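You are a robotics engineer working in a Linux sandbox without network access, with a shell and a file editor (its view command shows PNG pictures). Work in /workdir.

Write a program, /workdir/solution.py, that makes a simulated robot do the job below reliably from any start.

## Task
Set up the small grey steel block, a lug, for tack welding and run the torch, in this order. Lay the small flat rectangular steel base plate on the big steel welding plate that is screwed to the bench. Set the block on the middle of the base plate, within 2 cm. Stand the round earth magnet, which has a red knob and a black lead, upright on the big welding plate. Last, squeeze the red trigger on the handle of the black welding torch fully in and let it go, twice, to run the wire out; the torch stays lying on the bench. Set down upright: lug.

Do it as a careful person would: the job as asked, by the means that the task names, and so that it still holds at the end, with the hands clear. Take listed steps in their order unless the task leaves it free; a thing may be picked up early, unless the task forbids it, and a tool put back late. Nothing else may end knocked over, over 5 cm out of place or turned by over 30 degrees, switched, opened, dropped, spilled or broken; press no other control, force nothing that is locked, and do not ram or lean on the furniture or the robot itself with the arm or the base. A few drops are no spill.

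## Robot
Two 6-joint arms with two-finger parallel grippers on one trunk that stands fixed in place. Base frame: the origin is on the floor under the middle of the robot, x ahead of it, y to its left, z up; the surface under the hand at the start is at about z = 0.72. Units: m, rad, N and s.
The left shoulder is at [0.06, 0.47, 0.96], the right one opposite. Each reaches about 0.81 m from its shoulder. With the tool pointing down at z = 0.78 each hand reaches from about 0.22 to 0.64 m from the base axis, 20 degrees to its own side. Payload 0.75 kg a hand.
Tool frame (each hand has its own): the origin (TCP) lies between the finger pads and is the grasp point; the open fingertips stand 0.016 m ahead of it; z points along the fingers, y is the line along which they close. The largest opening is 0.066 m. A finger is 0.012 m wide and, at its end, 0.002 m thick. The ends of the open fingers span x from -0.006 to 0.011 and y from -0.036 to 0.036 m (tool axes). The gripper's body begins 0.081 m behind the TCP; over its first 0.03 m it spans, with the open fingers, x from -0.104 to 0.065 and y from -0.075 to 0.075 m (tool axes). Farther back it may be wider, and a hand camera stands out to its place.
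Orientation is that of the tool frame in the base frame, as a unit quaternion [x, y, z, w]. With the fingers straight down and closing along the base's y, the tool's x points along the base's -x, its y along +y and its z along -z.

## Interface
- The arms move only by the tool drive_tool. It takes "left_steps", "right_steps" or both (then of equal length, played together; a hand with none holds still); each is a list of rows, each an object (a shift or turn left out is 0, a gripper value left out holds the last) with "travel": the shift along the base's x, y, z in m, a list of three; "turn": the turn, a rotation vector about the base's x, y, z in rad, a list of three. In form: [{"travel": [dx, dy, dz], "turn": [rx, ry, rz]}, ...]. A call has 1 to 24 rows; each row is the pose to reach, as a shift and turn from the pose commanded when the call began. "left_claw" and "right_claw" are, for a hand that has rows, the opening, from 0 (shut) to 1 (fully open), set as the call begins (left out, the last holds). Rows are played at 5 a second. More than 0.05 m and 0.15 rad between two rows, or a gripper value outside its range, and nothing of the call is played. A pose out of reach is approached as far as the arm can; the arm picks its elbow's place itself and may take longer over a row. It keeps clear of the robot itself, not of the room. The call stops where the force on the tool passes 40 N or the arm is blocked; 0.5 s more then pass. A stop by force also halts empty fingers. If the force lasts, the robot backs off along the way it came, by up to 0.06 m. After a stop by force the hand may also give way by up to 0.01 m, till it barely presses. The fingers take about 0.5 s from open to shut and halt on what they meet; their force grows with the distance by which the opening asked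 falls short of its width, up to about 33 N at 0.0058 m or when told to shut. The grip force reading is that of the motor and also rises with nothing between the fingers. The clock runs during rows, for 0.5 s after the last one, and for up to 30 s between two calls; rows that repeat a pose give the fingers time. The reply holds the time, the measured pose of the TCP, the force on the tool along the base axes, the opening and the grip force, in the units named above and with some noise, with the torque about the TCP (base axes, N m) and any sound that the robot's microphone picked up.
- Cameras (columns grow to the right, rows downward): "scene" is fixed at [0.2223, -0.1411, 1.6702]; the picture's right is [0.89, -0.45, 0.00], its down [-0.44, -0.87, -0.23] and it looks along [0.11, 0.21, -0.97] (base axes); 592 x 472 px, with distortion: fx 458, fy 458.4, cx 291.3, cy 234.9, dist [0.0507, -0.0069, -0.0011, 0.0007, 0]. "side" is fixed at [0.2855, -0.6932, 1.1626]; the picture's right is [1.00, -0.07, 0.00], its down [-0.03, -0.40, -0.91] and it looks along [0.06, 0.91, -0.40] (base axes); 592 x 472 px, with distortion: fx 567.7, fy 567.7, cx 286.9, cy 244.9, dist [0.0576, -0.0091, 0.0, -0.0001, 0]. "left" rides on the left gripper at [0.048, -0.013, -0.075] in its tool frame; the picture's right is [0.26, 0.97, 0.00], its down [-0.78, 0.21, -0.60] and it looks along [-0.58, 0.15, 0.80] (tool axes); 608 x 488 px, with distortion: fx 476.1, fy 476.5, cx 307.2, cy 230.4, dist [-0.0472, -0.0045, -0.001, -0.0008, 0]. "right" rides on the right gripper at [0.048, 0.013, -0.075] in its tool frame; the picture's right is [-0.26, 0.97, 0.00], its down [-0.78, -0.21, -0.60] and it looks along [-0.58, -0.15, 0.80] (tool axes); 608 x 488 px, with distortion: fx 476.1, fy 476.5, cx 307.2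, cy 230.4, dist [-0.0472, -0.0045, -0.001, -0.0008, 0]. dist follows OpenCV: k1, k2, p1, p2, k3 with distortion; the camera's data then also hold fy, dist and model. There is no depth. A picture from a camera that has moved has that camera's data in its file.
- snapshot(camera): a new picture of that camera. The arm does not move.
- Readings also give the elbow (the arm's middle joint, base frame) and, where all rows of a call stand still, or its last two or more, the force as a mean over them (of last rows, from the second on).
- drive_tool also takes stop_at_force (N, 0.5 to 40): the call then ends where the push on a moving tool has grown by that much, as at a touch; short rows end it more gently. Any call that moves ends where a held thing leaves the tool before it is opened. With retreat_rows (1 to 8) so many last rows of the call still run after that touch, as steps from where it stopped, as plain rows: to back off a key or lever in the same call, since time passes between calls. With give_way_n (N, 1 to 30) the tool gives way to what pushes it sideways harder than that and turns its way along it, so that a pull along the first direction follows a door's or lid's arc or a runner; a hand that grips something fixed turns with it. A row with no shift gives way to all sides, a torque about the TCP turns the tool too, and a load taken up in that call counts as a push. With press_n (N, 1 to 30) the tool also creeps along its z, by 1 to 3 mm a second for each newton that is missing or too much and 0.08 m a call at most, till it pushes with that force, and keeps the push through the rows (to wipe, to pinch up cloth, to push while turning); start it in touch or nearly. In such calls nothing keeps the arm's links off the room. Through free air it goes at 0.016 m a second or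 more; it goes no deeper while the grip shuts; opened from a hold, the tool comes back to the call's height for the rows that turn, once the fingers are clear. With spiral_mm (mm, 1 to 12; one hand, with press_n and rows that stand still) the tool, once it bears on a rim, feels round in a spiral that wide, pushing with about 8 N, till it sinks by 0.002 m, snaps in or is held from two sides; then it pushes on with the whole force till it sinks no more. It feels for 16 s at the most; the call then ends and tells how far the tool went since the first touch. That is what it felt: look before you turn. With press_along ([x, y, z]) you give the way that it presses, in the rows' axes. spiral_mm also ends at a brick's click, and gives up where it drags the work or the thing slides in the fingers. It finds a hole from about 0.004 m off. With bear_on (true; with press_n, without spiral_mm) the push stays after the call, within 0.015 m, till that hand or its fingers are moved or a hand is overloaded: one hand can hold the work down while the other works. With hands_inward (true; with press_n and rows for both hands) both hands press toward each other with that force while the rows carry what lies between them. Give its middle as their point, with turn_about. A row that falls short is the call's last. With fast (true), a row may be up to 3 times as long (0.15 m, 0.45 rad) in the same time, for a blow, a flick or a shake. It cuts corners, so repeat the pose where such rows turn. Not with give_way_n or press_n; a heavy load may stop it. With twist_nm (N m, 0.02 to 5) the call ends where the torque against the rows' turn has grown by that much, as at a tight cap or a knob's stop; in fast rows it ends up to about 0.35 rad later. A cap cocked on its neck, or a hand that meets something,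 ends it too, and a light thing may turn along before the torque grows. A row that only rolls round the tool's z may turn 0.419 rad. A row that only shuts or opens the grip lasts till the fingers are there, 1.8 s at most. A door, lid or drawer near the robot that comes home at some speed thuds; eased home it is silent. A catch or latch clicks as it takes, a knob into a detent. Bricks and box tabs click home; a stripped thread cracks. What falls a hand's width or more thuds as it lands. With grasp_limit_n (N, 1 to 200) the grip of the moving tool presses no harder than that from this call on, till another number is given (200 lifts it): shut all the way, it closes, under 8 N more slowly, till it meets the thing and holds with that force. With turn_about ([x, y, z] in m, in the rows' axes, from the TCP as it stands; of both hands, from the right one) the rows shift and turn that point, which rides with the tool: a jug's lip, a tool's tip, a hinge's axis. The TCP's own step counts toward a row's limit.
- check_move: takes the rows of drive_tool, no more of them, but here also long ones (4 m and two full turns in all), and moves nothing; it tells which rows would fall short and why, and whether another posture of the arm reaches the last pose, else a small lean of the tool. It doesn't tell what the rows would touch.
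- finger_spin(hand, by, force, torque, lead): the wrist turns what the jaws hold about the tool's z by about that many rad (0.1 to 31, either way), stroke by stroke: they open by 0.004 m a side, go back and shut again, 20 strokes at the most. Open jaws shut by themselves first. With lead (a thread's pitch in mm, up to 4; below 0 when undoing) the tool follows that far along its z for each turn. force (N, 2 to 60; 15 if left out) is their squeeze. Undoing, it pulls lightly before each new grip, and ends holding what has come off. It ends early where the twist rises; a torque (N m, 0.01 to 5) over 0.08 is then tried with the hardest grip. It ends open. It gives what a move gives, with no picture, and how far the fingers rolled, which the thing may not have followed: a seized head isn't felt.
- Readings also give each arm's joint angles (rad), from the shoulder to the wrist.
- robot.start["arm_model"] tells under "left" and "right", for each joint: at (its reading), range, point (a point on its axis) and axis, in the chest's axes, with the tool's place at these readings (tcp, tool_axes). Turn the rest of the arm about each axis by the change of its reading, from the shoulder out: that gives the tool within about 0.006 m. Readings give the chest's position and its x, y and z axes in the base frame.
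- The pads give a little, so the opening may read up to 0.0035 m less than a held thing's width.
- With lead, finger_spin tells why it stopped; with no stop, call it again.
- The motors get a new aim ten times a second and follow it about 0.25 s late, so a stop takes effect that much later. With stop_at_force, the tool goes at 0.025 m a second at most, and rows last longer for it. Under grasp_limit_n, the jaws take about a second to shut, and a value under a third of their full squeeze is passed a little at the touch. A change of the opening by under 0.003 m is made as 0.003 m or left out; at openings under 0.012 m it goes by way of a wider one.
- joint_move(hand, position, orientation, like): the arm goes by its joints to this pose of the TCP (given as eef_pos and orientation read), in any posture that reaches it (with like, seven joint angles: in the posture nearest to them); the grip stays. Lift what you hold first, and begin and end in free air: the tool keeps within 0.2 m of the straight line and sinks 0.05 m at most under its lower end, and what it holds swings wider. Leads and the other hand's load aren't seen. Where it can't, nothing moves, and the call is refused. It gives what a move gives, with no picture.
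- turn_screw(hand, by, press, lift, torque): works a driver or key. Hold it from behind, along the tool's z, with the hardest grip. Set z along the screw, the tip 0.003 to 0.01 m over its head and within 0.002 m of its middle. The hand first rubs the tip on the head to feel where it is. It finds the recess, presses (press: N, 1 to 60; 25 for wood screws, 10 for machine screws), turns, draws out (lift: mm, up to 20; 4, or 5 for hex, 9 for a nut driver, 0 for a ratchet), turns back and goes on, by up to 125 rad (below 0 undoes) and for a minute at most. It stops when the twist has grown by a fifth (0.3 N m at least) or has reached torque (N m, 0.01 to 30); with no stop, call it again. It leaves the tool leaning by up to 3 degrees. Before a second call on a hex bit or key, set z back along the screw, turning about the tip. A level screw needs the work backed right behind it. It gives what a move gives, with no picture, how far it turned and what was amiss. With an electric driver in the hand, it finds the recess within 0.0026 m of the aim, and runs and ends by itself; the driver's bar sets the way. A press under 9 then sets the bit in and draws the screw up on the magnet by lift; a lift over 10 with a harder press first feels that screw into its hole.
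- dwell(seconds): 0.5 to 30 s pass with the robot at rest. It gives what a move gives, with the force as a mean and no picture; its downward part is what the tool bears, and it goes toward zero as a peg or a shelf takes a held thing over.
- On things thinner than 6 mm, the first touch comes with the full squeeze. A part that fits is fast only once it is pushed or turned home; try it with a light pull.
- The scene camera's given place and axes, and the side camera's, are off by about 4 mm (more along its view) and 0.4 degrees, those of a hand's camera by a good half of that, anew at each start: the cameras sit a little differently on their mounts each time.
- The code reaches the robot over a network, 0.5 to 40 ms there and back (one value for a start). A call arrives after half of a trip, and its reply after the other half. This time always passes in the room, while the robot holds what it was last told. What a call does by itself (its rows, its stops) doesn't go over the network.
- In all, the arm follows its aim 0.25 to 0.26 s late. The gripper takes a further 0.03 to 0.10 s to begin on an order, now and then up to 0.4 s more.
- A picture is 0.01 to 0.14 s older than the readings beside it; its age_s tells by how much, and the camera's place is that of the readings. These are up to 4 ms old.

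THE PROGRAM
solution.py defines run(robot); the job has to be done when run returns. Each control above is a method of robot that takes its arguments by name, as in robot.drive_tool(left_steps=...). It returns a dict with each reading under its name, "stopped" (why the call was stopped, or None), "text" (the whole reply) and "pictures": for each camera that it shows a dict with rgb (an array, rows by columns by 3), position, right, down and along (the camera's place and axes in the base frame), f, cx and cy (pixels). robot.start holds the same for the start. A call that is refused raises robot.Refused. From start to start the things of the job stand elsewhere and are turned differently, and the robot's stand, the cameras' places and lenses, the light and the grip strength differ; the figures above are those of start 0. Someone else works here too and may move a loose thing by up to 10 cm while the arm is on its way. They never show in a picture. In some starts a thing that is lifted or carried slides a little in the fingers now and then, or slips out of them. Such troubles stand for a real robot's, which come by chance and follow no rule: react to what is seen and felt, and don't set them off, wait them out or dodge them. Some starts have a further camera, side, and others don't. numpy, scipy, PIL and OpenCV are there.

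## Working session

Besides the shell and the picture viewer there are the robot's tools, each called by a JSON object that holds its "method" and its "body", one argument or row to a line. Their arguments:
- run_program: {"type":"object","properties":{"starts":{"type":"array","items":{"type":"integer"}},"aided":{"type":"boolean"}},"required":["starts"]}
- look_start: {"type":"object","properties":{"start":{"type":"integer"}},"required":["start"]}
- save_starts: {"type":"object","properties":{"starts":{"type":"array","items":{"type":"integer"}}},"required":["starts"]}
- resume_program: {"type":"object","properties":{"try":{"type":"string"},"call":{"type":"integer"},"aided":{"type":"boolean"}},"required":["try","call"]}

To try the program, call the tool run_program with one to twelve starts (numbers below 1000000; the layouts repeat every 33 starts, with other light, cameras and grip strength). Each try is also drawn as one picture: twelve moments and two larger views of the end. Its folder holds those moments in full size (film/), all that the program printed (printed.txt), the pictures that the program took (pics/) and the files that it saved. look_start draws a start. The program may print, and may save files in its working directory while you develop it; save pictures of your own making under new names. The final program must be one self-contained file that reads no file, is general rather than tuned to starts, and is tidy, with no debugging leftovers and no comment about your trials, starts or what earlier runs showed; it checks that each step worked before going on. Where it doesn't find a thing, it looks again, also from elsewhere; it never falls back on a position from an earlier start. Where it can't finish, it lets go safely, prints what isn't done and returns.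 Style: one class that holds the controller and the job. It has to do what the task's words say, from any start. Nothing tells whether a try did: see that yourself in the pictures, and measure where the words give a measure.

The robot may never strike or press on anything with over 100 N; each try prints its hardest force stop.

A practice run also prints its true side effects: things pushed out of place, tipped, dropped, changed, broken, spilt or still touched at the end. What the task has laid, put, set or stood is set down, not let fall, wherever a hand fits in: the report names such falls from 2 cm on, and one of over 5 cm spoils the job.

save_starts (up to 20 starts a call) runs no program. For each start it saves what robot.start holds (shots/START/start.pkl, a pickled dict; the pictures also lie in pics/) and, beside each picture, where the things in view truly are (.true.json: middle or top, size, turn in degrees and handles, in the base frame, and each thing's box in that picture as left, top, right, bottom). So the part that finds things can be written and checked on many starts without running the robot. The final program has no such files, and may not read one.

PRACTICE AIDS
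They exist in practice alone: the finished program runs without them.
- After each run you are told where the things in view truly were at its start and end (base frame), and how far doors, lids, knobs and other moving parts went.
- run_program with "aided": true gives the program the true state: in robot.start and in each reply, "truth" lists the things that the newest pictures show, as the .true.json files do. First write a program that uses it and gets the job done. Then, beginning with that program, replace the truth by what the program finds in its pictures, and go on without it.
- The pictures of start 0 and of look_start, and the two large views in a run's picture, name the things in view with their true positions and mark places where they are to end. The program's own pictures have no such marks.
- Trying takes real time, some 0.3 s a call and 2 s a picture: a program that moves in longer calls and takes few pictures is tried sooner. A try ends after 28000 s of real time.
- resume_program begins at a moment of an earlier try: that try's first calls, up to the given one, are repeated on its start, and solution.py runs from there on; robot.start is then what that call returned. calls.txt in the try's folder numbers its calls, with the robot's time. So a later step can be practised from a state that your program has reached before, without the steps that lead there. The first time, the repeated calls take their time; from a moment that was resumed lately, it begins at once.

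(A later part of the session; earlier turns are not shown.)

{"method": "run_program", "body": {
  "starts": [528,529,530,531,533,535,536,537,538,539,540,545]
}}

```text
start 528: the program ran to its end; ended at 453 s after 165 calls; force stops 1, the hardest at 40 N; side effects: none; picture: runs/074_start528/film.png
truly, at the start (base frame, m): steel base plate middle [0.292, 0.04, 0.724], turned 98.0 degrees; welding plate top [0.55, 0.24, 0.732], turned -90.0 degrees; steel lug middle [0.308, 0.267, 0.735], turned 147.0 degrees; steel base plate top top [0.292, 0.04, 0.728], turned 98.0 degrees; earth magnet middle [0.577, -0.094, 0.743], turned 29.0 degrees; torch trigger middle [0.444, -0.206, 0.735], slid to -0.0 (shut 0.0, open 0.005); welding torch middle [0.435, -0.186, 0.735], turned -90.0 degrees; pliers middle [0.552, 0.477, 0.728], turned 5.0 degrees; drive wheel middle [0.65, -0.165, 0.85], turned to 0.0 degrees (shut 0.0, open 360.0); bench grinder start button middle [0.572, -0.249, 0.765], slid to -0.0 (shut 0.0, open 0.005); wire brush middle [0.535, 0.565, 0.74], turned 0.0 degrees; earth lead middle [0.565, -0.267, 0.736]; bench grinder stop button middle [0.572, -0.293, 0.765], slid to -0.0 (shut 0.0, open 0.005); angle iron offcut middle [0.775, 0.15, 0.735], turned -96.0 degrees
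truly, at the end (base frame, m): steel base plate middle [0.483, 0.314, 0.736], turned 102.0 degrees; welding plate top [0.55, 0.24, 0.732], turned -90.0 degrees; steel lug middle [0.483, 0.314, 0.755], turned 152.0 degrees; steel base plate top top [0.483, 0.314, 0.74], turned 102.0 degrees; earth magnet middle [0.491, 0.113, 0.755], turned 85.0 degrees; torch trigger middle [0.442, -0.206, 0.735], slid to -0.0 (shut 0.0, open 0.005)
truly, parts that move: torch trigger slides from 0 (shut) to 5 (open) mm: -0 at the start, -0 to 5.1 on the way, -0 at the end; drive wheel turns from 0 (shut) to 360 (open) degrees: 0 at the start, 0 to 0 on the way, 0 at the end; bench grinder start button slides from 0 (shut) to 5 (open) mm: -0 at the start, -0 to -0 on the way, -0 at the end; bench grinder stop button slides from 0 (shut) to 5 (open) mm: -0 at the start, -0 to -0 on the way, -0 at the end; welder power switch turns from 0 (shut) to 90 (open) degrees: 90 at the start, 90 to 90 on the way, 90 at the end; current dial turns from -60 (shut) to 60 (open) degrees: 0 at the start, 0 to 0 on the way, 0 at the end
The job is done.

start 529: the program ran to its end; ended at 483 s after 167 calls; force stops 0; side effects: none; picture: runs/074_start529/film.png
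truly, at the start (base frame, m): steel base plate middle [0.323, 0.056, 0.724], turned -20.0 degrees; welding plate top [0.55, 0.24, 0.732], turned -90.0 degrees; steel lug middle [0.285, 0.276, 0.735], turned 7.0 degrees; steel base plate top top [0.323, 0.056, 0.728], turned -20.0 degrees; earth magnet middle [0.548, -0.007, 0.743], turned -150.0 degrees; torch trigger middle [0.444, -0.207, 0.735], slid to -0.0 (shut 0.0, open 0.005); welding torch middle [0.435, -0.186, 0.735], turned -90.0 degrees; pliers middle [0.552, 0.477, 0.728], turned 5.0 degrees; drive wheel middle [0.65, -0.165, 0.85], turned to 0.0 degrees (shut 0.0, open 360.0); bench grinder start button middle [0.572, -0.249, 0.765], slid to -0.0 (shut 0.0, open 0.005); bench grinder stop button middle [0.572, -0.293, 0.765], slid to -0.0 (shut 0.0, open 0.005); wire brush middle [0.535, 0.565, 0.74], turned 0.0 degrees
truly, at the end (base frame, m): steel base plate middle [0.496, 0.302, 0.736], turned 26.0 degrees; welding plate top [0.55, 0.24, 0.732], turned -90.0 degrees; steel lug middle [0.505, 0.297, 0.755], turned 7.0 degrees; steel base plate top top [0.496, 0.302, 0.74], turned 26.0 degrees; earth magnet middle [0.498, 0.098, 0.755], turned -159.0 degrees; torch trigger middle [0.439, -0.207, 0.735], slid to -0.0 (shut 0.0, open 0.005)
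truly, parts that move: torch trigger slides from 0 (shut) to 5 (open) mm: -0 at the start, -0 to 5 on the way, -0 at the end; drive wheel turns from 0 (shut) to 360 (open) degrees: 0 at the start, 0 to 0 on the way, 0 at the end; bench grinder start button slides from 0 (shut) to 5 (open) mm: -0 at the start, -0 to -0 on the way, -0 at the end; bench grinder stop button slides from 0 (shut) to 5 (open) mm: -0 at the start, -0 to -0 on the way, -0 at the end; bench scale tare button slides from 0 (shut) to 2 (open) mm: -0 at the start, -0 to -0 on the way, -0 at the end
Setback: the hand does not see the thing as it was.
The job is done.

start 530: the program ran to its end; ended at 1047 s after 291 calls; force stops 0; side effects: none; picture: runs/074_start530/film.png
truly, at the start (base frame, m): steel base plate middle [0.274, 0.011, 0.724], turned 63.0 degrees; welding plate top [0.65, 0.24, 0.732], turned -90.0 degrees; steel lug middle [0.475, 0.136, 0.735], turned -140.0 degrees; steel base plate top top [0.274, 0.011, 0.728], turned 63.0 degrees; earth magnet middle [0.639, -0.097, 0.743], turned -10.0 degrees; torch trigger middle [0.544, -0.207, 0.735], slid to -0.0 (shut 0.0, open 0.005); welding torch middle [0.535, -0.186, 0.735], turned -90.0 degrees
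truly, at the end (base frame, m): steel base plate middle [0.597, 0.334, 0.736], turned 135.0 degrees; welding plate top [0.65, 0.24, 0.732], turned -90.0 degrees; steel lug middle [0.604, 0.329, 0.755], turned -135.0 degrees; steel base plate top top [0.597, 0.334, 0.74], turned 135.0 degrees; earth magnet middle [0.576, 0.147, 0.755], turned -83.0 degrees; torch trigger middle [0.532, -0.209, 0.735], slid to -0.0 (shut 0.0, open 0.005)
truly, parts that move: torch trigger slides from 0 (shut) to 5 (open) mm: -0 at the start, -0 to 5.1 on the way, -0 at the end; drive wheel turns from 0 (shut) to 360 (open) degrees: 0 at the start, 0 to 0 on the way, 0 at the end; bench grinder start button slides from 0 (shut) to 5 (open) mm: -0 at the start, -0 to -0 on the way, -0 at the end; bench scale tare button slides from 0 (shut) to 2 (open) mm: -0 at the start, -0 to -0 on the way, -0 at the end; bench grinder stop button slides from 0 (shut) to 5 (open) mm: -0 at the start, -0 to -0 on the way, -0 at the end; welder power switch turns from 0 (shut) to 90 (open) degrees: 90 at the start, 90 to 90 on the way, 90 at the end; current dial turns from -60 (shut) to 60 (open) degrees: 0 at the start, 0 to 0 on the way, 0 at the end; trigger mode switch turns from 0 (shut) to 90 (open) degrees: 0 at the start, 0 to 0 on the way, 0 at the end
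Setback: the right hand stopped in row 24 (right hand): the held thing left the tool; the commanded pose is now the measured one.
Setback: the hand does not see the thing as it was.
The job is done.

start 531: the program ran to its end; ended at 916 s after 286 calls; force stops 0; side effects: none; picture: runs/074_start531/film.png
truly, at the start (base frame, m): steel base plate middle [0.248, -0.032, 0.724], turned -63.0 degrees; welding plate top [0.55, 0.29, 0.732], turned -90.0 degrees; steel lug middle [0.389, 0.283, 0.735], turned 132.0 degrees; steel base plate top top [0.248, -0.032, 0.728], turned -63.0 degrees; earth magnet middle [0.567, 0.048, 0.743], turned -34.0 degrees; torch trigger middle [0.444, -0.157, 0.735], slid to -0.0 (shut 0.0, open 0.005); welding torch middle [0.435, -0.136, 0.735], turned -90.0 degrees; pliers middle [0.552, 0.527, 0.728], turned 5.0 degrees; drive wheel middle [0.65, -0.115, 0.85], turned to 0.0 degrees (shut 0.0, open 360.0); bench grinder start button middle [0.572, -0.199, 0.765], slid to -0.0 (shut 0.0, open 0.005); bench grinder stop button middle [0.572, -0.243, 0.765], slid to -0.0 (shut 0.0, open 0.005); wire brush middle [0.535, 0.615, 0.74], turned 0.0 degrees; earth lead middle [0.568, -0.302, 0.727]
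truly, at the end (base frame, m): steel base plate middle [0.489, 0.37, 0.736], turned -69.0 degrees; welding plate top [0.55, 0.29, 0.732], turned -90.0 degrees; steel lug middle [0.492, 0.375, 0.755], turned 131.0 degrees; steel base plate top top [0.489, 0.37, 0.74], turned -69.0 degrees; earth magnet middle [0.565, 0.162, 0.755], turned -42.0 degrees; torch trigger middle [0.441, -0.157, 0.735], slid to -0.0 (shut 0.0, open 0.005)
truly, parts that move: torch trigger slides from 0 (shut) to 5 (open) mm: -0 at the start, -0 to 5 on the way, -0 at the end; drive wheel turns from 0 (shut) to 360 (open) degrees: 0 at the start, 0 to 0 on the way, 0 at the end; bench grinder start button slides from 0 (shut) to 5 (open) mm: -0 at the start, -0 to -0 on the way, -0 at the end; bench grinder stop button slides from 0 (shut) to 5 (open) mm: -0 at the start, -0 to -0 on the way, -0 at the end; bench scale tare button slides from 0 (shut) to 2 (open) mm: -0 at the start, -0 to -0 on the way, -0 at the end; welder power switch turns from 0 (shut) to 90 (open) degrees: 90 at the start, 90 to 90 on the way, 90 at the end; current dial turns from -60 (shut) to 60 (open) degrees: 0 at the start, 0 to 0 on the way, 0 at the end; trigger mode switch turns from 0 (shut) to 90 (open) degrees: 0 at the start, 0 to 0 on the way, 0 at the end
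The job is done.

start 533: the program ran to its end; ended at 314 s after 140 calls; force stops 1, the hardest at 40 N; side effects: none; picture: runs/074_start533/film.png
truly, at the start (base frame, m): steel base plate middle [0.308, 0.055, 0.724], turned 89.0 degrees; welding plate top [0.55, 0.29, 0.732], turned -90.0 degrees; steel lug middle [0.284, 0.389, 0.735], turned -39.0 degrees; steel base plate top top [0.308, 0.055, 0.728], turned 89.0 degrees; earth magnet middle [0.54, 0.036, 0.743], turned -4.0 degrees; torch trigger middle [0.444, -0.157, 0.735], slid to -0.0 (shut 0.0, open 0.005); welding torch middle [0.435, -0.136, 0.735], turned -90.0 degrees; bench grinder start button middle [0.572, -0.199, 0.765], slid to -0.0 (shut 0.0, open 0.005); pliers middle [0.552, 0.527, 0.728], turned 5.0 degrees; drive wheel middle [0.65, -0.115, 0.85], turned to 0.0 degrees (shut 0.0, open 360.0); bench grinder stop button middle [0.572, -0.243, 0.765], slid to -0.0 (shut 0.0, open 0.005); wire brush middle [0.535, 0.615, 0.74], turned 0.0 degrees; earth lead middle [0.572, -0.296, 0.727]
truly, at the end (base frame, m): steel base plate middle [0.49, 0.355, 0.736], turned 84.0 degrees; welding plate top [0.55, 0.29, 0.732], turned -90.0 degrees; steel lug middle [0.485, 0.348, 0.755], turned -55.0 degrees; steel base plate top top [0.49, 0.355, 0.74], turned 84.0 degrees; earth magnet middle [0.485, 0.161, 0.755], turned 20.0 degrees; torch trigger middle [0.441, -0.156, 0.735], slid to -0.0 (shut 0.0, open 0.005)
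truly, parts that move: torch trigger slides from 0 (shut) to 5 (open) mm: -0 at the start, -0 to 5.1 on the way, -0 at the end; bench grinder start button slides from 0 (shut) to 5 (open) mm: -0 at the start, -0 to -0 on the way, -0 at the end; drive wheel turns from 0 (shut) to 360 (open) degrees: 0 at the start, 0 to 0 on the way, 0 at the end; bench grinder stop button slides from 0 (shut) to 5 (open) mm: -0 at the start, -0 to -0 on the way, -0 at the end; bench scale tare button slides from 0 (shut) to 2 (open) mm: -0 at the start, -0 to -0 on the way, -0 at the end
Setback: the left hand stopped in row 1 (left hand): the force on the tool passed its limit at 40 N (the readings are from after the stop); the commanded pose is now the measured one.
The job is done.

start 535: the program ran to its end; ended at 424 s after 135 calls; force stops 1, the hardest at 40 N; side effects: none; picture: runs/074_start535/film.png
truly, at the start (base frame, m): steel base plate middle [0.261, 0.026, 0.724], turned -131.0 degrees; welding plate top [0.55, 0.19, 0.732], turned -90.0 degrees; steel lug middle [0.308, 0.247, 0.735], turned 87.0 degrees; steel base plate top top [0.261, 0.026, 0.728], turned -131.0 degrees; earth magnet middle [0.566, -0.137, 0.743], turned -33.0 degrees; torch trigger middle [0.444, -0.256, 0.735], slid to -0.0 (shut 0.0, open 0.005); welding torch middle [0.435, -0.236, 0.735], turned -90.0 degrees; earth lead middle [0.407, -0.317, 0.736]; drive wheel middle [0.65, -0.215, 0.85], turned to 0.0 degrees (shut 0.0, open 360.0); bench grinder start button middle [0.572, -0.299, 0.765], slid to -0.0 (shut 0.0, open 0.005); pliers middle [0.552, 0.427, 0.728], turned 5.0 degrees; bench grinder stop button middle [0.572, -0.343, 0.765], slid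 to -0.0 (shut 0.0, open 0.005)
truly, at the end (base frame, m): steel base plate middle [0.489, 0.263, 0.736], turned -120.0 degrees; welding plate top [0.55, 0.19, 0.732], turned -90.0 degrees; steel lug middle [0.487, 0.261, 0.755], turned 91.0 degrees; steel base plate top top [0.489, 0.263, 0.74], turned -120.0 degrees; earth magnet middle [0.481, 0.059, 0.755], turned 2.0 degrees; torch trigger middle [0.444, -0.256, 0.735], slid to -0.0 (shut 0.0, open 0.005)
truly, parts that move: torch trigger slides from 0 (shut) to 5 (open) mm: -0 at the start, -0 to 5.1 on the way, -0 at the end; drive wheel turns from 0 (shut) to 360 (open) degrees: 0 at the start, 0 to 0 on the way, 0 at the end; bench grinder start button slides from 0 (shut) to 5 (open) mm: -0 at the start, -0 to -0 on the way, -0 at the end; bench grinder stop button slides from 0 (shut) to 5 (open) mm: -0 at the start, -0 to -0 on the way, -0 at the end; bench scale tare button slides from 0 (shut) to 2 (open) mm: -0 at the start, -0 to -0 on the way, -0 at the end; welder power switch turns from 0 (shut) to 90 (open) degrees: 90 at the start, 90 to 90 on the way, 90 at the end; current dial turns from -60 (shut) to 60 (open) degrees: 0 at the start, 0 to 0 on the way, 0 at the end; trigger mode switch turns from 0 (shut) to 90 (open) degrees: 0 at the start, 0 to 0 on the way, 0 at the end
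Setback: the hand does not see the thing as it was.
Setback: the left hand stopped in row 3 (left hand): the held thing left the tool; the commanded pose is now the measured one.
The job is done.

start 536: the program ran to its end; ended at 514 s after 172 calls; force stops 2, the hardest at 40 N; side effects: none; picture: runs/074_start536/film.png
truly, at the start (base frame, m): steel base plate middle [0.255, -0.128, 0.724], turned 137.0 degrees; welding plate top [0.55, 0.19, 0.732], turned -90.0 degrees; steel lug middle [0.294, 0.232, 0.735], turned 99.0 degrees; steel base plate top top [0.255, -0.128, 0.728], turned 137.0 degrees; earth magnet middle [0.575, -0.146, 0.743], turned -119.0 degrees; torch trigger middle [0.444, -0.257, 0.735], slid to -0.0 (shut 0.0, open 0.005); welding torch middle [0.435, -0.236, 0.735], turned -90.0 degrees; drive wheel middle [0.65, -0.215, 0.85], turned to 0.0 degrees (shut 0.0, open 360.0); bench grinder start button middle [0.572, -0.299, 0.765], slid to -0.0 (shut 0.0, open 0.005); bench grinder stop button middle [0.572, -0.343, 0.765], slid to -0.0 (shut 0.0, open 0.005); earth lead middle [0.51, -0.408, 0.743]; pliers middle [0.552, 0.427, 0.728], turned 5.0 degrees; quench pot middle [0.785, -0.125, 0.773], turned -90.0 degrees; welder power switch middle [0.529, -0.606, 0.841], turned to 90.0 degrees (shut 0.0, open 90.0)
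truly, at the end (base frame, m): steel base plate middle [0.492, 0.267, 0.736], turned 102.0 degrees; welding plate top [0.55, 0.19, 0.732], turned -90.0 degrees; steel lug middle [0.491, 0.266, 0.755], turned 102.0 degrees; steel base plate top top [0.492, 0.267, 0.74], turned 102.0 degrees; earth magnet middle [0.464, 0.061, 0.755], turned -74.0 degrees; torch trigger middle [0.441, -0.256, 0.735], slid to -0.0 (shut 0.0, open 0.005)
truly, parts that move: torch trigger slides from 0 (shut) to 5 (open) mm: -0 at the start, -0 to 5 on the way, -0 at the end; drive wheel turns from 0 (shut) to 360 (open) degrees: 0 at the start, 0 to 0 on the way, 0 at the end; bench grinder start button slides from 0 (shut) to 5 (open) mm: -0 at the start, -0 to -0 on the way, -0 at the end; bench grinder stop button slides from 0 (shut) to 5 (open) mm: -0 at the start, -0 to -0 on the way, -0 at the end; welder power switch turns from 0 (shut) to 90 (open) degrees: 90 at the start, 90 to 90 on the way, 90 at the end; bench scale tare button slides from 0 (shut) to 2 (open) mm: -0 at the start, -0 to -0 on the way, -0 at the end; current dial turns from -60 (shut) to 60 (open) degrees: 0 at the start, 0 to 0 on the way, 0 at the end
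Setback: the right hand stopped in row 1 (right hand): the force on the tool passed its limit at 40 N (the readings are from after the stop); the commanded pose is now the measured one.
The job is done.

start 537: the program ran to its end; ended at 808 s after 253 calls; force stops 1, the hardest at 40 N; side effects: none; picture: runs/074_start537/film.png
truly, at the start (base frame, m): steel base plate middle [0.272, 0.014, 0.724], turned 13.0 degrees; welding plate top [0.6, 0.19, 0.732], turned -90.0 degrees; steel lug middle [0.335, 0.105, 0.735], turned -52.0 degrees; steel base plate top top [0.272, 0.014, 0.728], turned 13.0 degrees; earth magnet middle [0.585, -0.096, 0.743], turned 114.0 degrees; torch trigger middle [0.494, -0.257, 0.735], slid to -0.0 (shut 0.0, open 0.005); welding torch middle [0.485, -0.236, 0.735], turned -90.0 degrees; drive wheel middle [0.7, -0.215, 0.85], turned to 0.0 degrees (shut 0.0, open 360.0); bench grinder start button middle [0.622, -0.299, 0.765], slid to -0.0 (shut 0.0, open 0.005); bench grinder stop button middle [0.622, -0.343, 0.765], slid to -0.0 (shut 0.0, open 0.005); earth lead middle [0.582, -0.346, 0.727]
truly, at the end (base frame, m): steel base plate middle [0.532, 0.287, 0.736], turned -52.0 degrees; welding plate top [0.6, 0.19, 0.732], turned -90.0 degrees; steel lug middle [0.532, 0.284, 0.755], turned -52.0 degrees; steel base plate top top [0.532, 0.287, 0.74], turned -52.0 degrees; earth magnet middle [0.509, 0.1, 0.755], turned 147.0 degrees; torch trigger middle [0.489, -0.257, 0.735], slid to -0.0 (shut 0.0, open 0.005)
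truly, parts that move: torch trigger slides from 0 (shut) to 5 (open) mm: -0 at the start, -0 to 5 on the way, -0 at the end; drive wheel turns from 0 (shut) to 360 (open) degrees: 0 at the start, 0 to 0 on the way, 0 at the end; bench grinder start button slides from 0 (shut) to 5 (open) mm: -0 at the start, -0 to -0 on the way, -0 at the end; bench grinder stop button slides from 0 (shut) to 5 (open) mm: -0 at the start, -0 to -0 on the way, -0 at the end; welder power switch turns from 0 (shut) to 90 (open) degrees: 90 at the start, 90 to 90 on the way, 90 at the end
Setback: the left hand stopped in row 13 (left hand): the held thing left the tool; the commanded pose is now the measured one.
Setback: the hand does not see the thing as it was.
The job is done.

start 538: the program ran to its end; ended at 338 s after 121 calls; force stops 0; side effects: none; picture: runs/074_start538/film.png
truly, at the start (base frame, m): steel base plate middle [0.304, -0.05, 0.724], turned -40.0 degrees; welding plate top [0.55, 0.24, 0.732], turned -90.0 degrees; steel lug middle [0.345, 0.267, 0.735], turned -39.0 degrees; steel base plate top top [0.304, -0.05, 0.728], turned -40.0 degrees; earth magnet middle [0.562, -0.016, 0.743], turned -47.0 degrees; torch trigger middle [0.444, -0.207, 0.735], slid to -0.0 (shut 0.0, open 0.005); welding torch middle [0.435, -0.186, 0.735], turned -90.0 degrees; drive wheel middle [0.65, -0.165, 0.85], turned to 0.0 degrees (shut 0.0, open 360.0); bench grinder start button middle [0.572, -0.249, 0.765], slid to -0.0 (shut 0.0, open 0.005); bench grinder stop button middle [0.572, -0.293, 0.765], slid to -0.0 (shut 0.0, open 0.005); earth lead middle [0.555, -0.361, 0.727]; pliers middle [0.552, 0.477, 0.728], turned 5.0 degrees
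truly, at the end (base frame, m): steel base plate middle [0.487, 0.316, 0.736], turned -42.0 degrees; welding plate top [0.55, 0.24, 0.732], turned -90.0 degrees; steel lug middle [0.49, 0.317, 0.755], turned -53.0 degrees; steel base plate top top [0.487, 0.316, 0.74], turned -42.0 degrees; earth magnet middle [0.463, 0.101, 0.755], turned -43.0 degrees; torch trigger middle [0.44, -0.206, 0.735], slid to -0.0 (shut 0.0, open 0.005)
truly, parts that move: torch trigger slides from 0 (shut) to 5 (open) mm: -0 at the start, -0 to 5 on the way, -0 at the end; drive wheel turns from 0 (shut) to 360 (open) degrees: 0 at the start, 0 to 0 on the way, 0 at the end; bench grinder start button slides from 0 (shut) to 5 (open) mm: -0 at the start, -0 to -0 on the way, -0 at the end; bench grinder stop button slides from 0 (shut) to 5 (open) mm: -0 at the start, -0 to -0 on the way, -0 at the end; welder power switch turns from 0 (shut) to 90 (open) degrees: 90 at the start, 90 to 90 on the way, 90 at the end
The job is done.

start 539: the program ran to its end; ended at 827 s after 239 calls; force stops 1, the hardest at 40 N; side effects: none; picture: runs/074_start539/film.png
truly, at the start (base frame, m): steel base plate middle [0.227, -0.076, 0.724], turned -101.0 degrees; welding plate top [0.6, 0.19, 0.732], turned -90.0 degrees; steel lug middle [0.357, 0.133, 0.735], turned -167.0 degrees; steel base plate top top [0.227, -0.076, 0.728], turned -101.0 degrees; earth magnet middle [0.585, -0.049, 0.743], turned 135.0 degrees; torch trigger middle [0.494, -0.257, 0.735], slid to -0.0 (shut 0.0, open 0.005); welding torch middle [0.485, -0.236, 0.735], turned -90.0 degrees; drive wheel middle [0.7, -0.215, 0.85], turned to 0.0 degrees (shut 0.0, open 360.0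); bench grinder start button middle [0.622, -0.299, 0.765], slid to -0.0 (shut 0.0, open 0.005)
truly, at the end (base frame, m): steel base plate middle [0.555, 0.292, 0.736], turned -78.0 degrees; welding plate top [0.6, 0.19, 0.732], turned -90.0 degrees; steel lug middle [0.555, 0.293, 0.755], turned -167.0 degrees; steel base plate top top [0.555, 0.292, 0.74], turned -78.0 degrees; earth magnet middle [0.51, 0.049, 0.755], turned 171.0 degrees; torch trigger middle [0.491, -0.256, 0.735], slid to -0.0 (shut 0.0, open 0.005)
truly, parts that move: torch trigger slides from 0 (shut) to 5 (open) mm: -0 at the start, -0 to 5.1 on the way, -0 at the end; drive wheel turns from 0 (shut) to 360 (open) degrees: 0 at the start, 0 to 0 on the way, 0 at the end; bench grinder start button slides from 0 (shut) to 5 (open) mm: -0 at the start, -0 to -0 on the way, -0 at the end; bench grinder stop button slides from 0 (shut) to 5 (open) mm: -0 at the start, -0 to -0 on the way, -0 at the end; bench scale tare button slides from 0 (shut) to 2 (open) mm: -0 at the start, -0 to -0 on the way, -0 at the end; welder power switch turns from 0 (shut) to 90 (open) degrees: 90 at the start, 90 to 90 on the way, 90 at the end
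Setback: the hand does not see the thing as it was.
Setback: the left hand stopped in row 15 (left hand): the held thing left the tool; the commanded pose is now the measured one.
Setback: the left hand stopped in row 10 (left hand): the held thing left the tool; the commanded pose is now the measured one.
The job is done.

start 540: the program ran to its end; ended at 513 s after 159 calls; force stops 1, the hardest at 40 N; side effects: none; picture: runs/074_start540/film.png
truly, at the start (base frame, m): steel base plate middle [0.417, -0.311, 0.724], turned 9.0 degrees; welding plate top [0.7, -0.361, 0.732], turned -135.0 degrees; steel lug middle [0.417, -0.1, 0.735], turned 157.0 degrees; steel base plate top top [0.417, -0.311, 0.728], turned 9.0 degrees; earth magnet middle [0.483, -0.552, 0.743], turned 61.0 degrees; torch trigger middle [0.309, -0.601, 0.735], slid to -0.0 (shut 0.0, open 0.005); welding torch middle [0.318, -0.581, 0.735], turned -135.0 degrees; drive wheel middle [0.484, -0.718, 0.85], turned to 0.0 degrees (shut 0.0, open 360.0); earth lead middle [0.326, -0.675, 0.753]; bench grinder start button middle [0.37, -0.722, 0.765], slid to -0.0 (shut 0.0, open 0.005); bench grinder stop button middle [0.339, -0.753, 0.765], slid to -0.0 (shut 0.0, open 0.005)
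truly, at the end (base frame, m): steel base plate middle [0.621, -0.352, 0.736], turned -10.0 degrees; welding plate top [0.7, -0.361, 0.732], turned -135.0 degrees; steel lug middle [0.623, -0.347, 0.755], turned 166.0 degrees; steel base plate top top [0.621, -0.352, 0.74], turned -10.0 degrees; earth magnet middle [0.611, -0.448, 0.755], turned 97.0 degrees; torch trigger middle [0.308, -0.6, 0.735], slid to -0.0 (shut 0.0, open 0.005)
truly, parts that move: torch trigger slides from 0 (shut) to 5 (open) mm: -0 at the start, -0 to 5.1 on the way, -0 at the end; drive wheel turns from 0 (shut) to 360 (open) degrees: 0 at the start, 0 to 0 on the way, 0 at the end; bench grinder start button slides from 0 (shut) to 5 (open) mm: -0 at the start, -0 to -0 on the way, -0 at the end; bench grinder stop button slides from 0 (shut) to 5 (open) mm: -0 at the start, -0 to -0 on the way, -0 at the end; welder power switch turns from 0 (shut) to 90 (open) degrees: 90 at the start, 90 to 90 on the way, 90 at the end; current dial turns from -60 (shut) to 60 (open) degrees: 0 at the start, 0 to 0 on the way, 0 at the end; trigger mode switch turns from 0 (shut) to 90 (open) degrees: 0 at the start, 0 to 0 on the way, 0 at the end
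Setback: the right hand stopped in row 1 (right hand): the force on the tool passed its limit at 40 N (the readings are from after the stop); the commanded pose is now the measured one.
The job is done.

start 545: the program ran to its end; ended at 480 s after 168 calls; force stops 0; side effects: none; picture: runs/074_start545/film.png
truly, at the start (base frame, m): steel base plate middle [0.242, -0.116, 0.724], turned 61.0 degrees; welding plate top [0.55, 0.24, 0.732], turned -90.0 degrees; steel lug middle [0.32, 0.253, 0.735], turned -107.0 degrees; steel base plate top top [0.242, -0.116, 0.728], turned 61.0 degrees; earth magnet middle [0.526, -0.107, 0.743], turned -97.0 degrees; torch trigger middle [0.444, -0.207, 0.735], slid to -0.0 (shut 0.0, open 0.005); welding torch middle [0.435, -0.186, 0.735], turned -90.0 degrees; drive wheel middle [0.65, -0.165, 0.85], turned to 0.0 degrees (shut 0.0, open 360.0); bench grinder start button middle [0.572, -0.249, 0.765], slid to -0.0 (shut 0.0, open 0.005); bench grinder stop button middle [0.572, -0.293, 0.765], slid to -0.0 (shut 0.0, open 0.005); earth lead middle [0.552, -0.34, 0.727]; pliers middle [0.552, 0.477, 0.728], turned 5.0 degrees; quench pot middle [0.785, -0.075, 0.773], turned -90.0 degrees
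truly, at the end (base frame, m): steel base plate middle [0.489, 0.288, 0.736], turned 60.0 degrees; welding plate top [0.55, 0.24, 0.732], turned -90.0 degrees; steel lug middle [0.49, 0.29, 0.755], turned -109.0 degrees; steel base plate top top [0.489, 0.288, 0.74], turned 60.0 degrees; earth magnet middle [0.471, 0.161, 0.755], turned -38.0 degrees; torch trigger middle [0.412, -0.215, 0.735], slid to -0.0 (shut 0.0, open 0.005)
truly, parts that move: torch trigger slides from 0 (shut) to 5 (open) mm: -0 at the start, -0 to 5.1 on the way, -0 at the end; drive wheel turns from 0 (shut) to 360 (open) degrees: 0 at the start, 0 to 0 on the way, 0 at the end; bench grinder start button slides from 0 (shut) to 5 (open) mm: -0 at the start, -0 to -0 on the way, -0 at the end; bench grinder stop button slides from 0 (shut) to 5 (open) mm: -0 at the start, -0 to -0 on the way, -0 at the end; bench scale tare button slides from 0 (shut) to 2 (open) mm: -0 at the start, -0 to -0 on the way, -0 at the end
The job is done.
```

View /workdir/runs/074_start545/film.png

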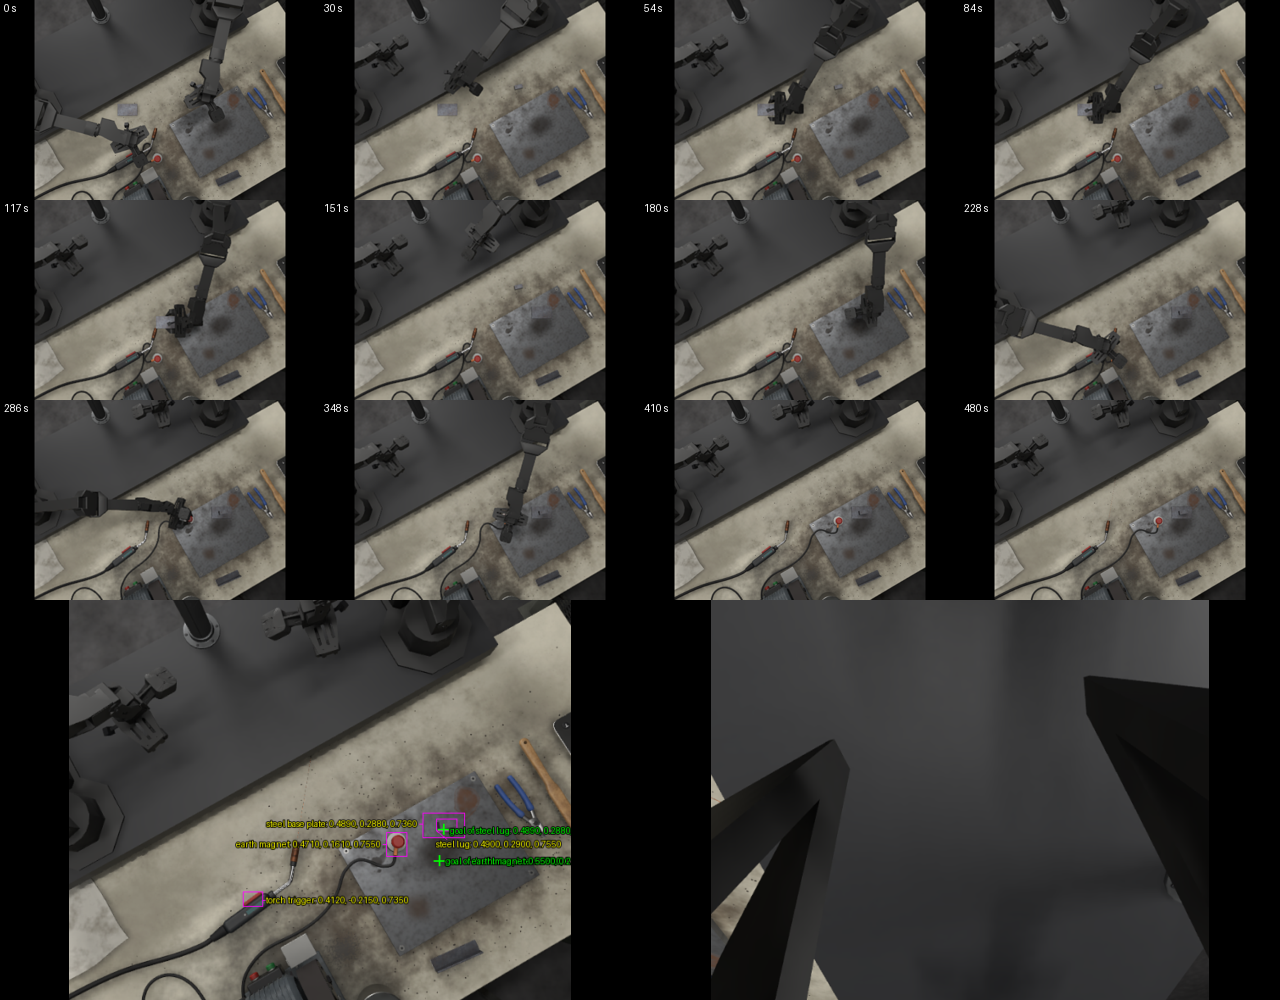

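View /workdir/runs/074_start539/film.png

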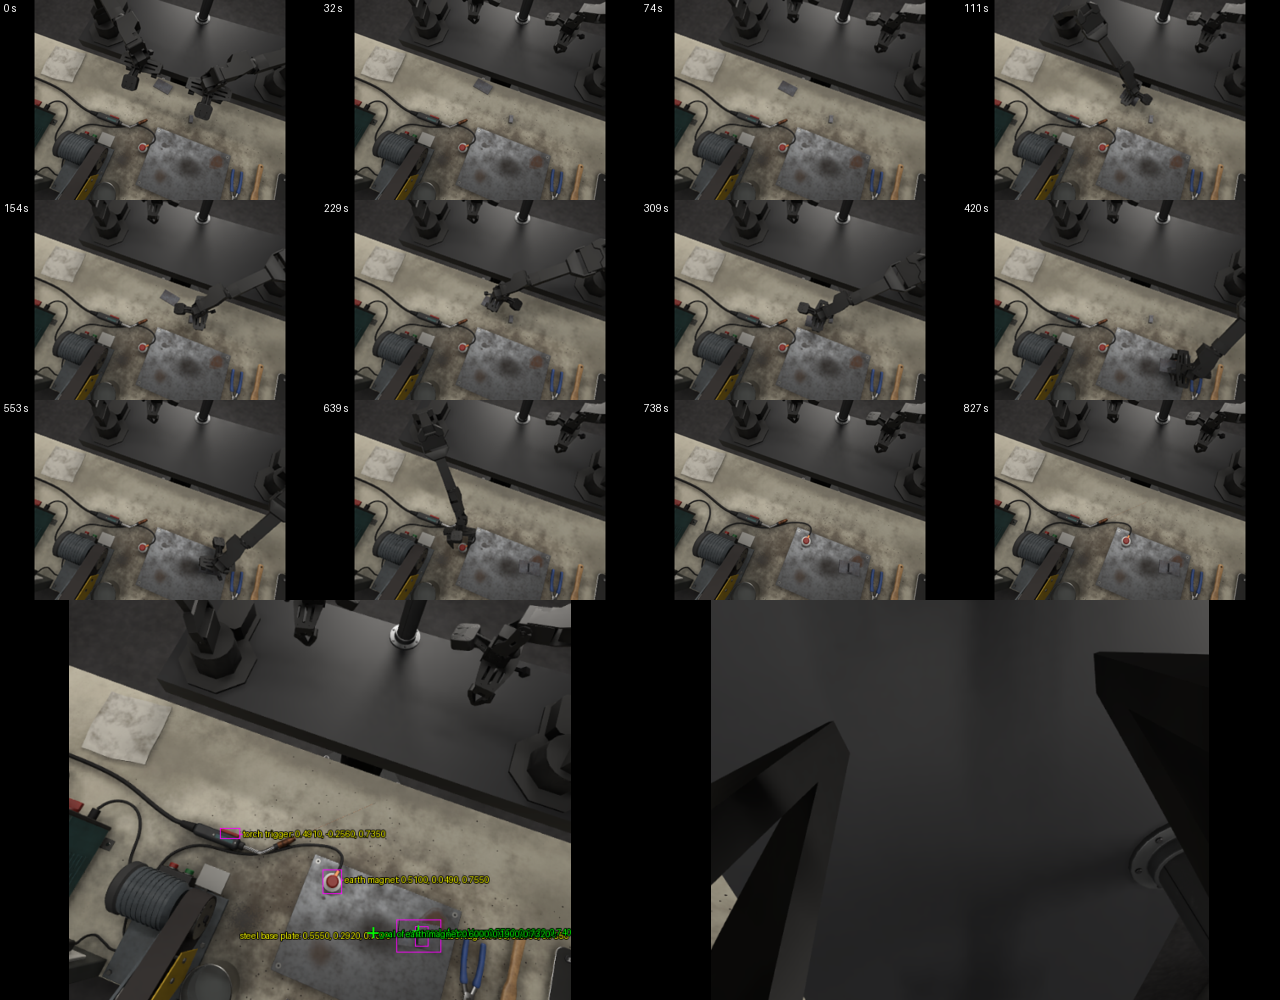

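```bash
cd /workdir; sed -n 1,60p dev/p1.py; ls runs/074_start539; sed -n 1,12p runs/074_start539/calls.txt | cut -c1-200
```

```text
"""Set up a lug for tack welding and run the torch, with a two-armed robot.

The scene camera gives the rough places of things; the hand cameras guide every grasp.
A hand's pose is written (x, y, z, yaw, lean): yaw turns the hand about the vertical, and
lean tips the fingers forward about the line along which they close.
"""
import contextlib
import itertools
from types import SimpleNamespace

import cv2
import numpy as np
from scipy.spatial.transform import Rotation

BENCH_Z = 0.72
UP = np.array([0.0, 0.0, 1.0])

# Sizes of the things (length, width, height).
WELDING_PLATE = (0.40, 0.30, 0.012)
BASE_PLATE = (0.10, 0.06, 0.008)
LUG = (0.04, 0.02, 0.03)
LUG_FALLEN = ((0.04, 0.03, 0.02), (0.03, 0.02, 0.04))   # on its side, and on its end
LUGS = (LUG, *LUG_FALLEN)
MAGNET = (0.05, 0.05, 0.046)
MAGNET_FALLEN = (0.074, 0.05, 0.05)   # on its rim, with the knob over its middle
MAGNETS = (MAGNET, MAGNET_FALLEN)
TORCH_HANDLE = (0.055, 0.042, 0.03)   # the part of the handle that bears the trigger
PLATE_Z = BENCH_Z + WELDING_PLATE[2]

# The gripper, in the tool frame.
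OPENING = 0.066
FINGER_OUTLINE = np.array([[0.0165, 0.0481, -0.020], [0.0091, 0.0331, 0.016],
                           [-0.0013, 0.0330, 0.016], [-0.0133, 0.0361, -0.020]])
FINGER_ROOT = np.array([[0.027, 0.063, -0.05], [0.027, 0.037, -0.05], [-0.024, 0.037, -0.05]])


# ---------------------------------------------------------------- geometry

def about(axis, angle):
    """Rotation matrices about the x (0), y (1) or z (2) axis; angle may be an array."""
    angle = np.asarray(angle, float)
    i, j = (axis + 1) % 3, (axis + 2) % 3
    out = np.zeros(angle.shape + (3, 3))
    out[..., axis, axis] = 1
    out[..., i, i] = out[..., j, j] = np.cos(angle)
    out[..., j, i] = np.sin(angle)
    out[..., i, j] = -np.sin(angle)
    return out


def rotation(vector):
    return Rotation.from_rotvec(vector).as_matrix()


def wrap(angle, period=2 * np.pi):
    return (angle + period / 2) % period - period / 2


def thing_at(xy, z, yaw, size):
    """A thing whose foot has its middle at (xy, z) and whose length points along yaw."""
calls.txt
film
film.png
pics
printed.txt
solution.py
1 5.5 s drive_tool
2 10.8 s drive_tool
3 16.2 s drive_tool
4 17.5 s drive_tool
5 22.9 s drive_tool
6 28.2 s drive_tool
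7 31.8 s drive_tool
8 31.8 s snapshot
9 43.6 s drive_tool
10 44.7 s drive_tool
11 44.7 s snapshot
12 46.6 s drive_tool
```

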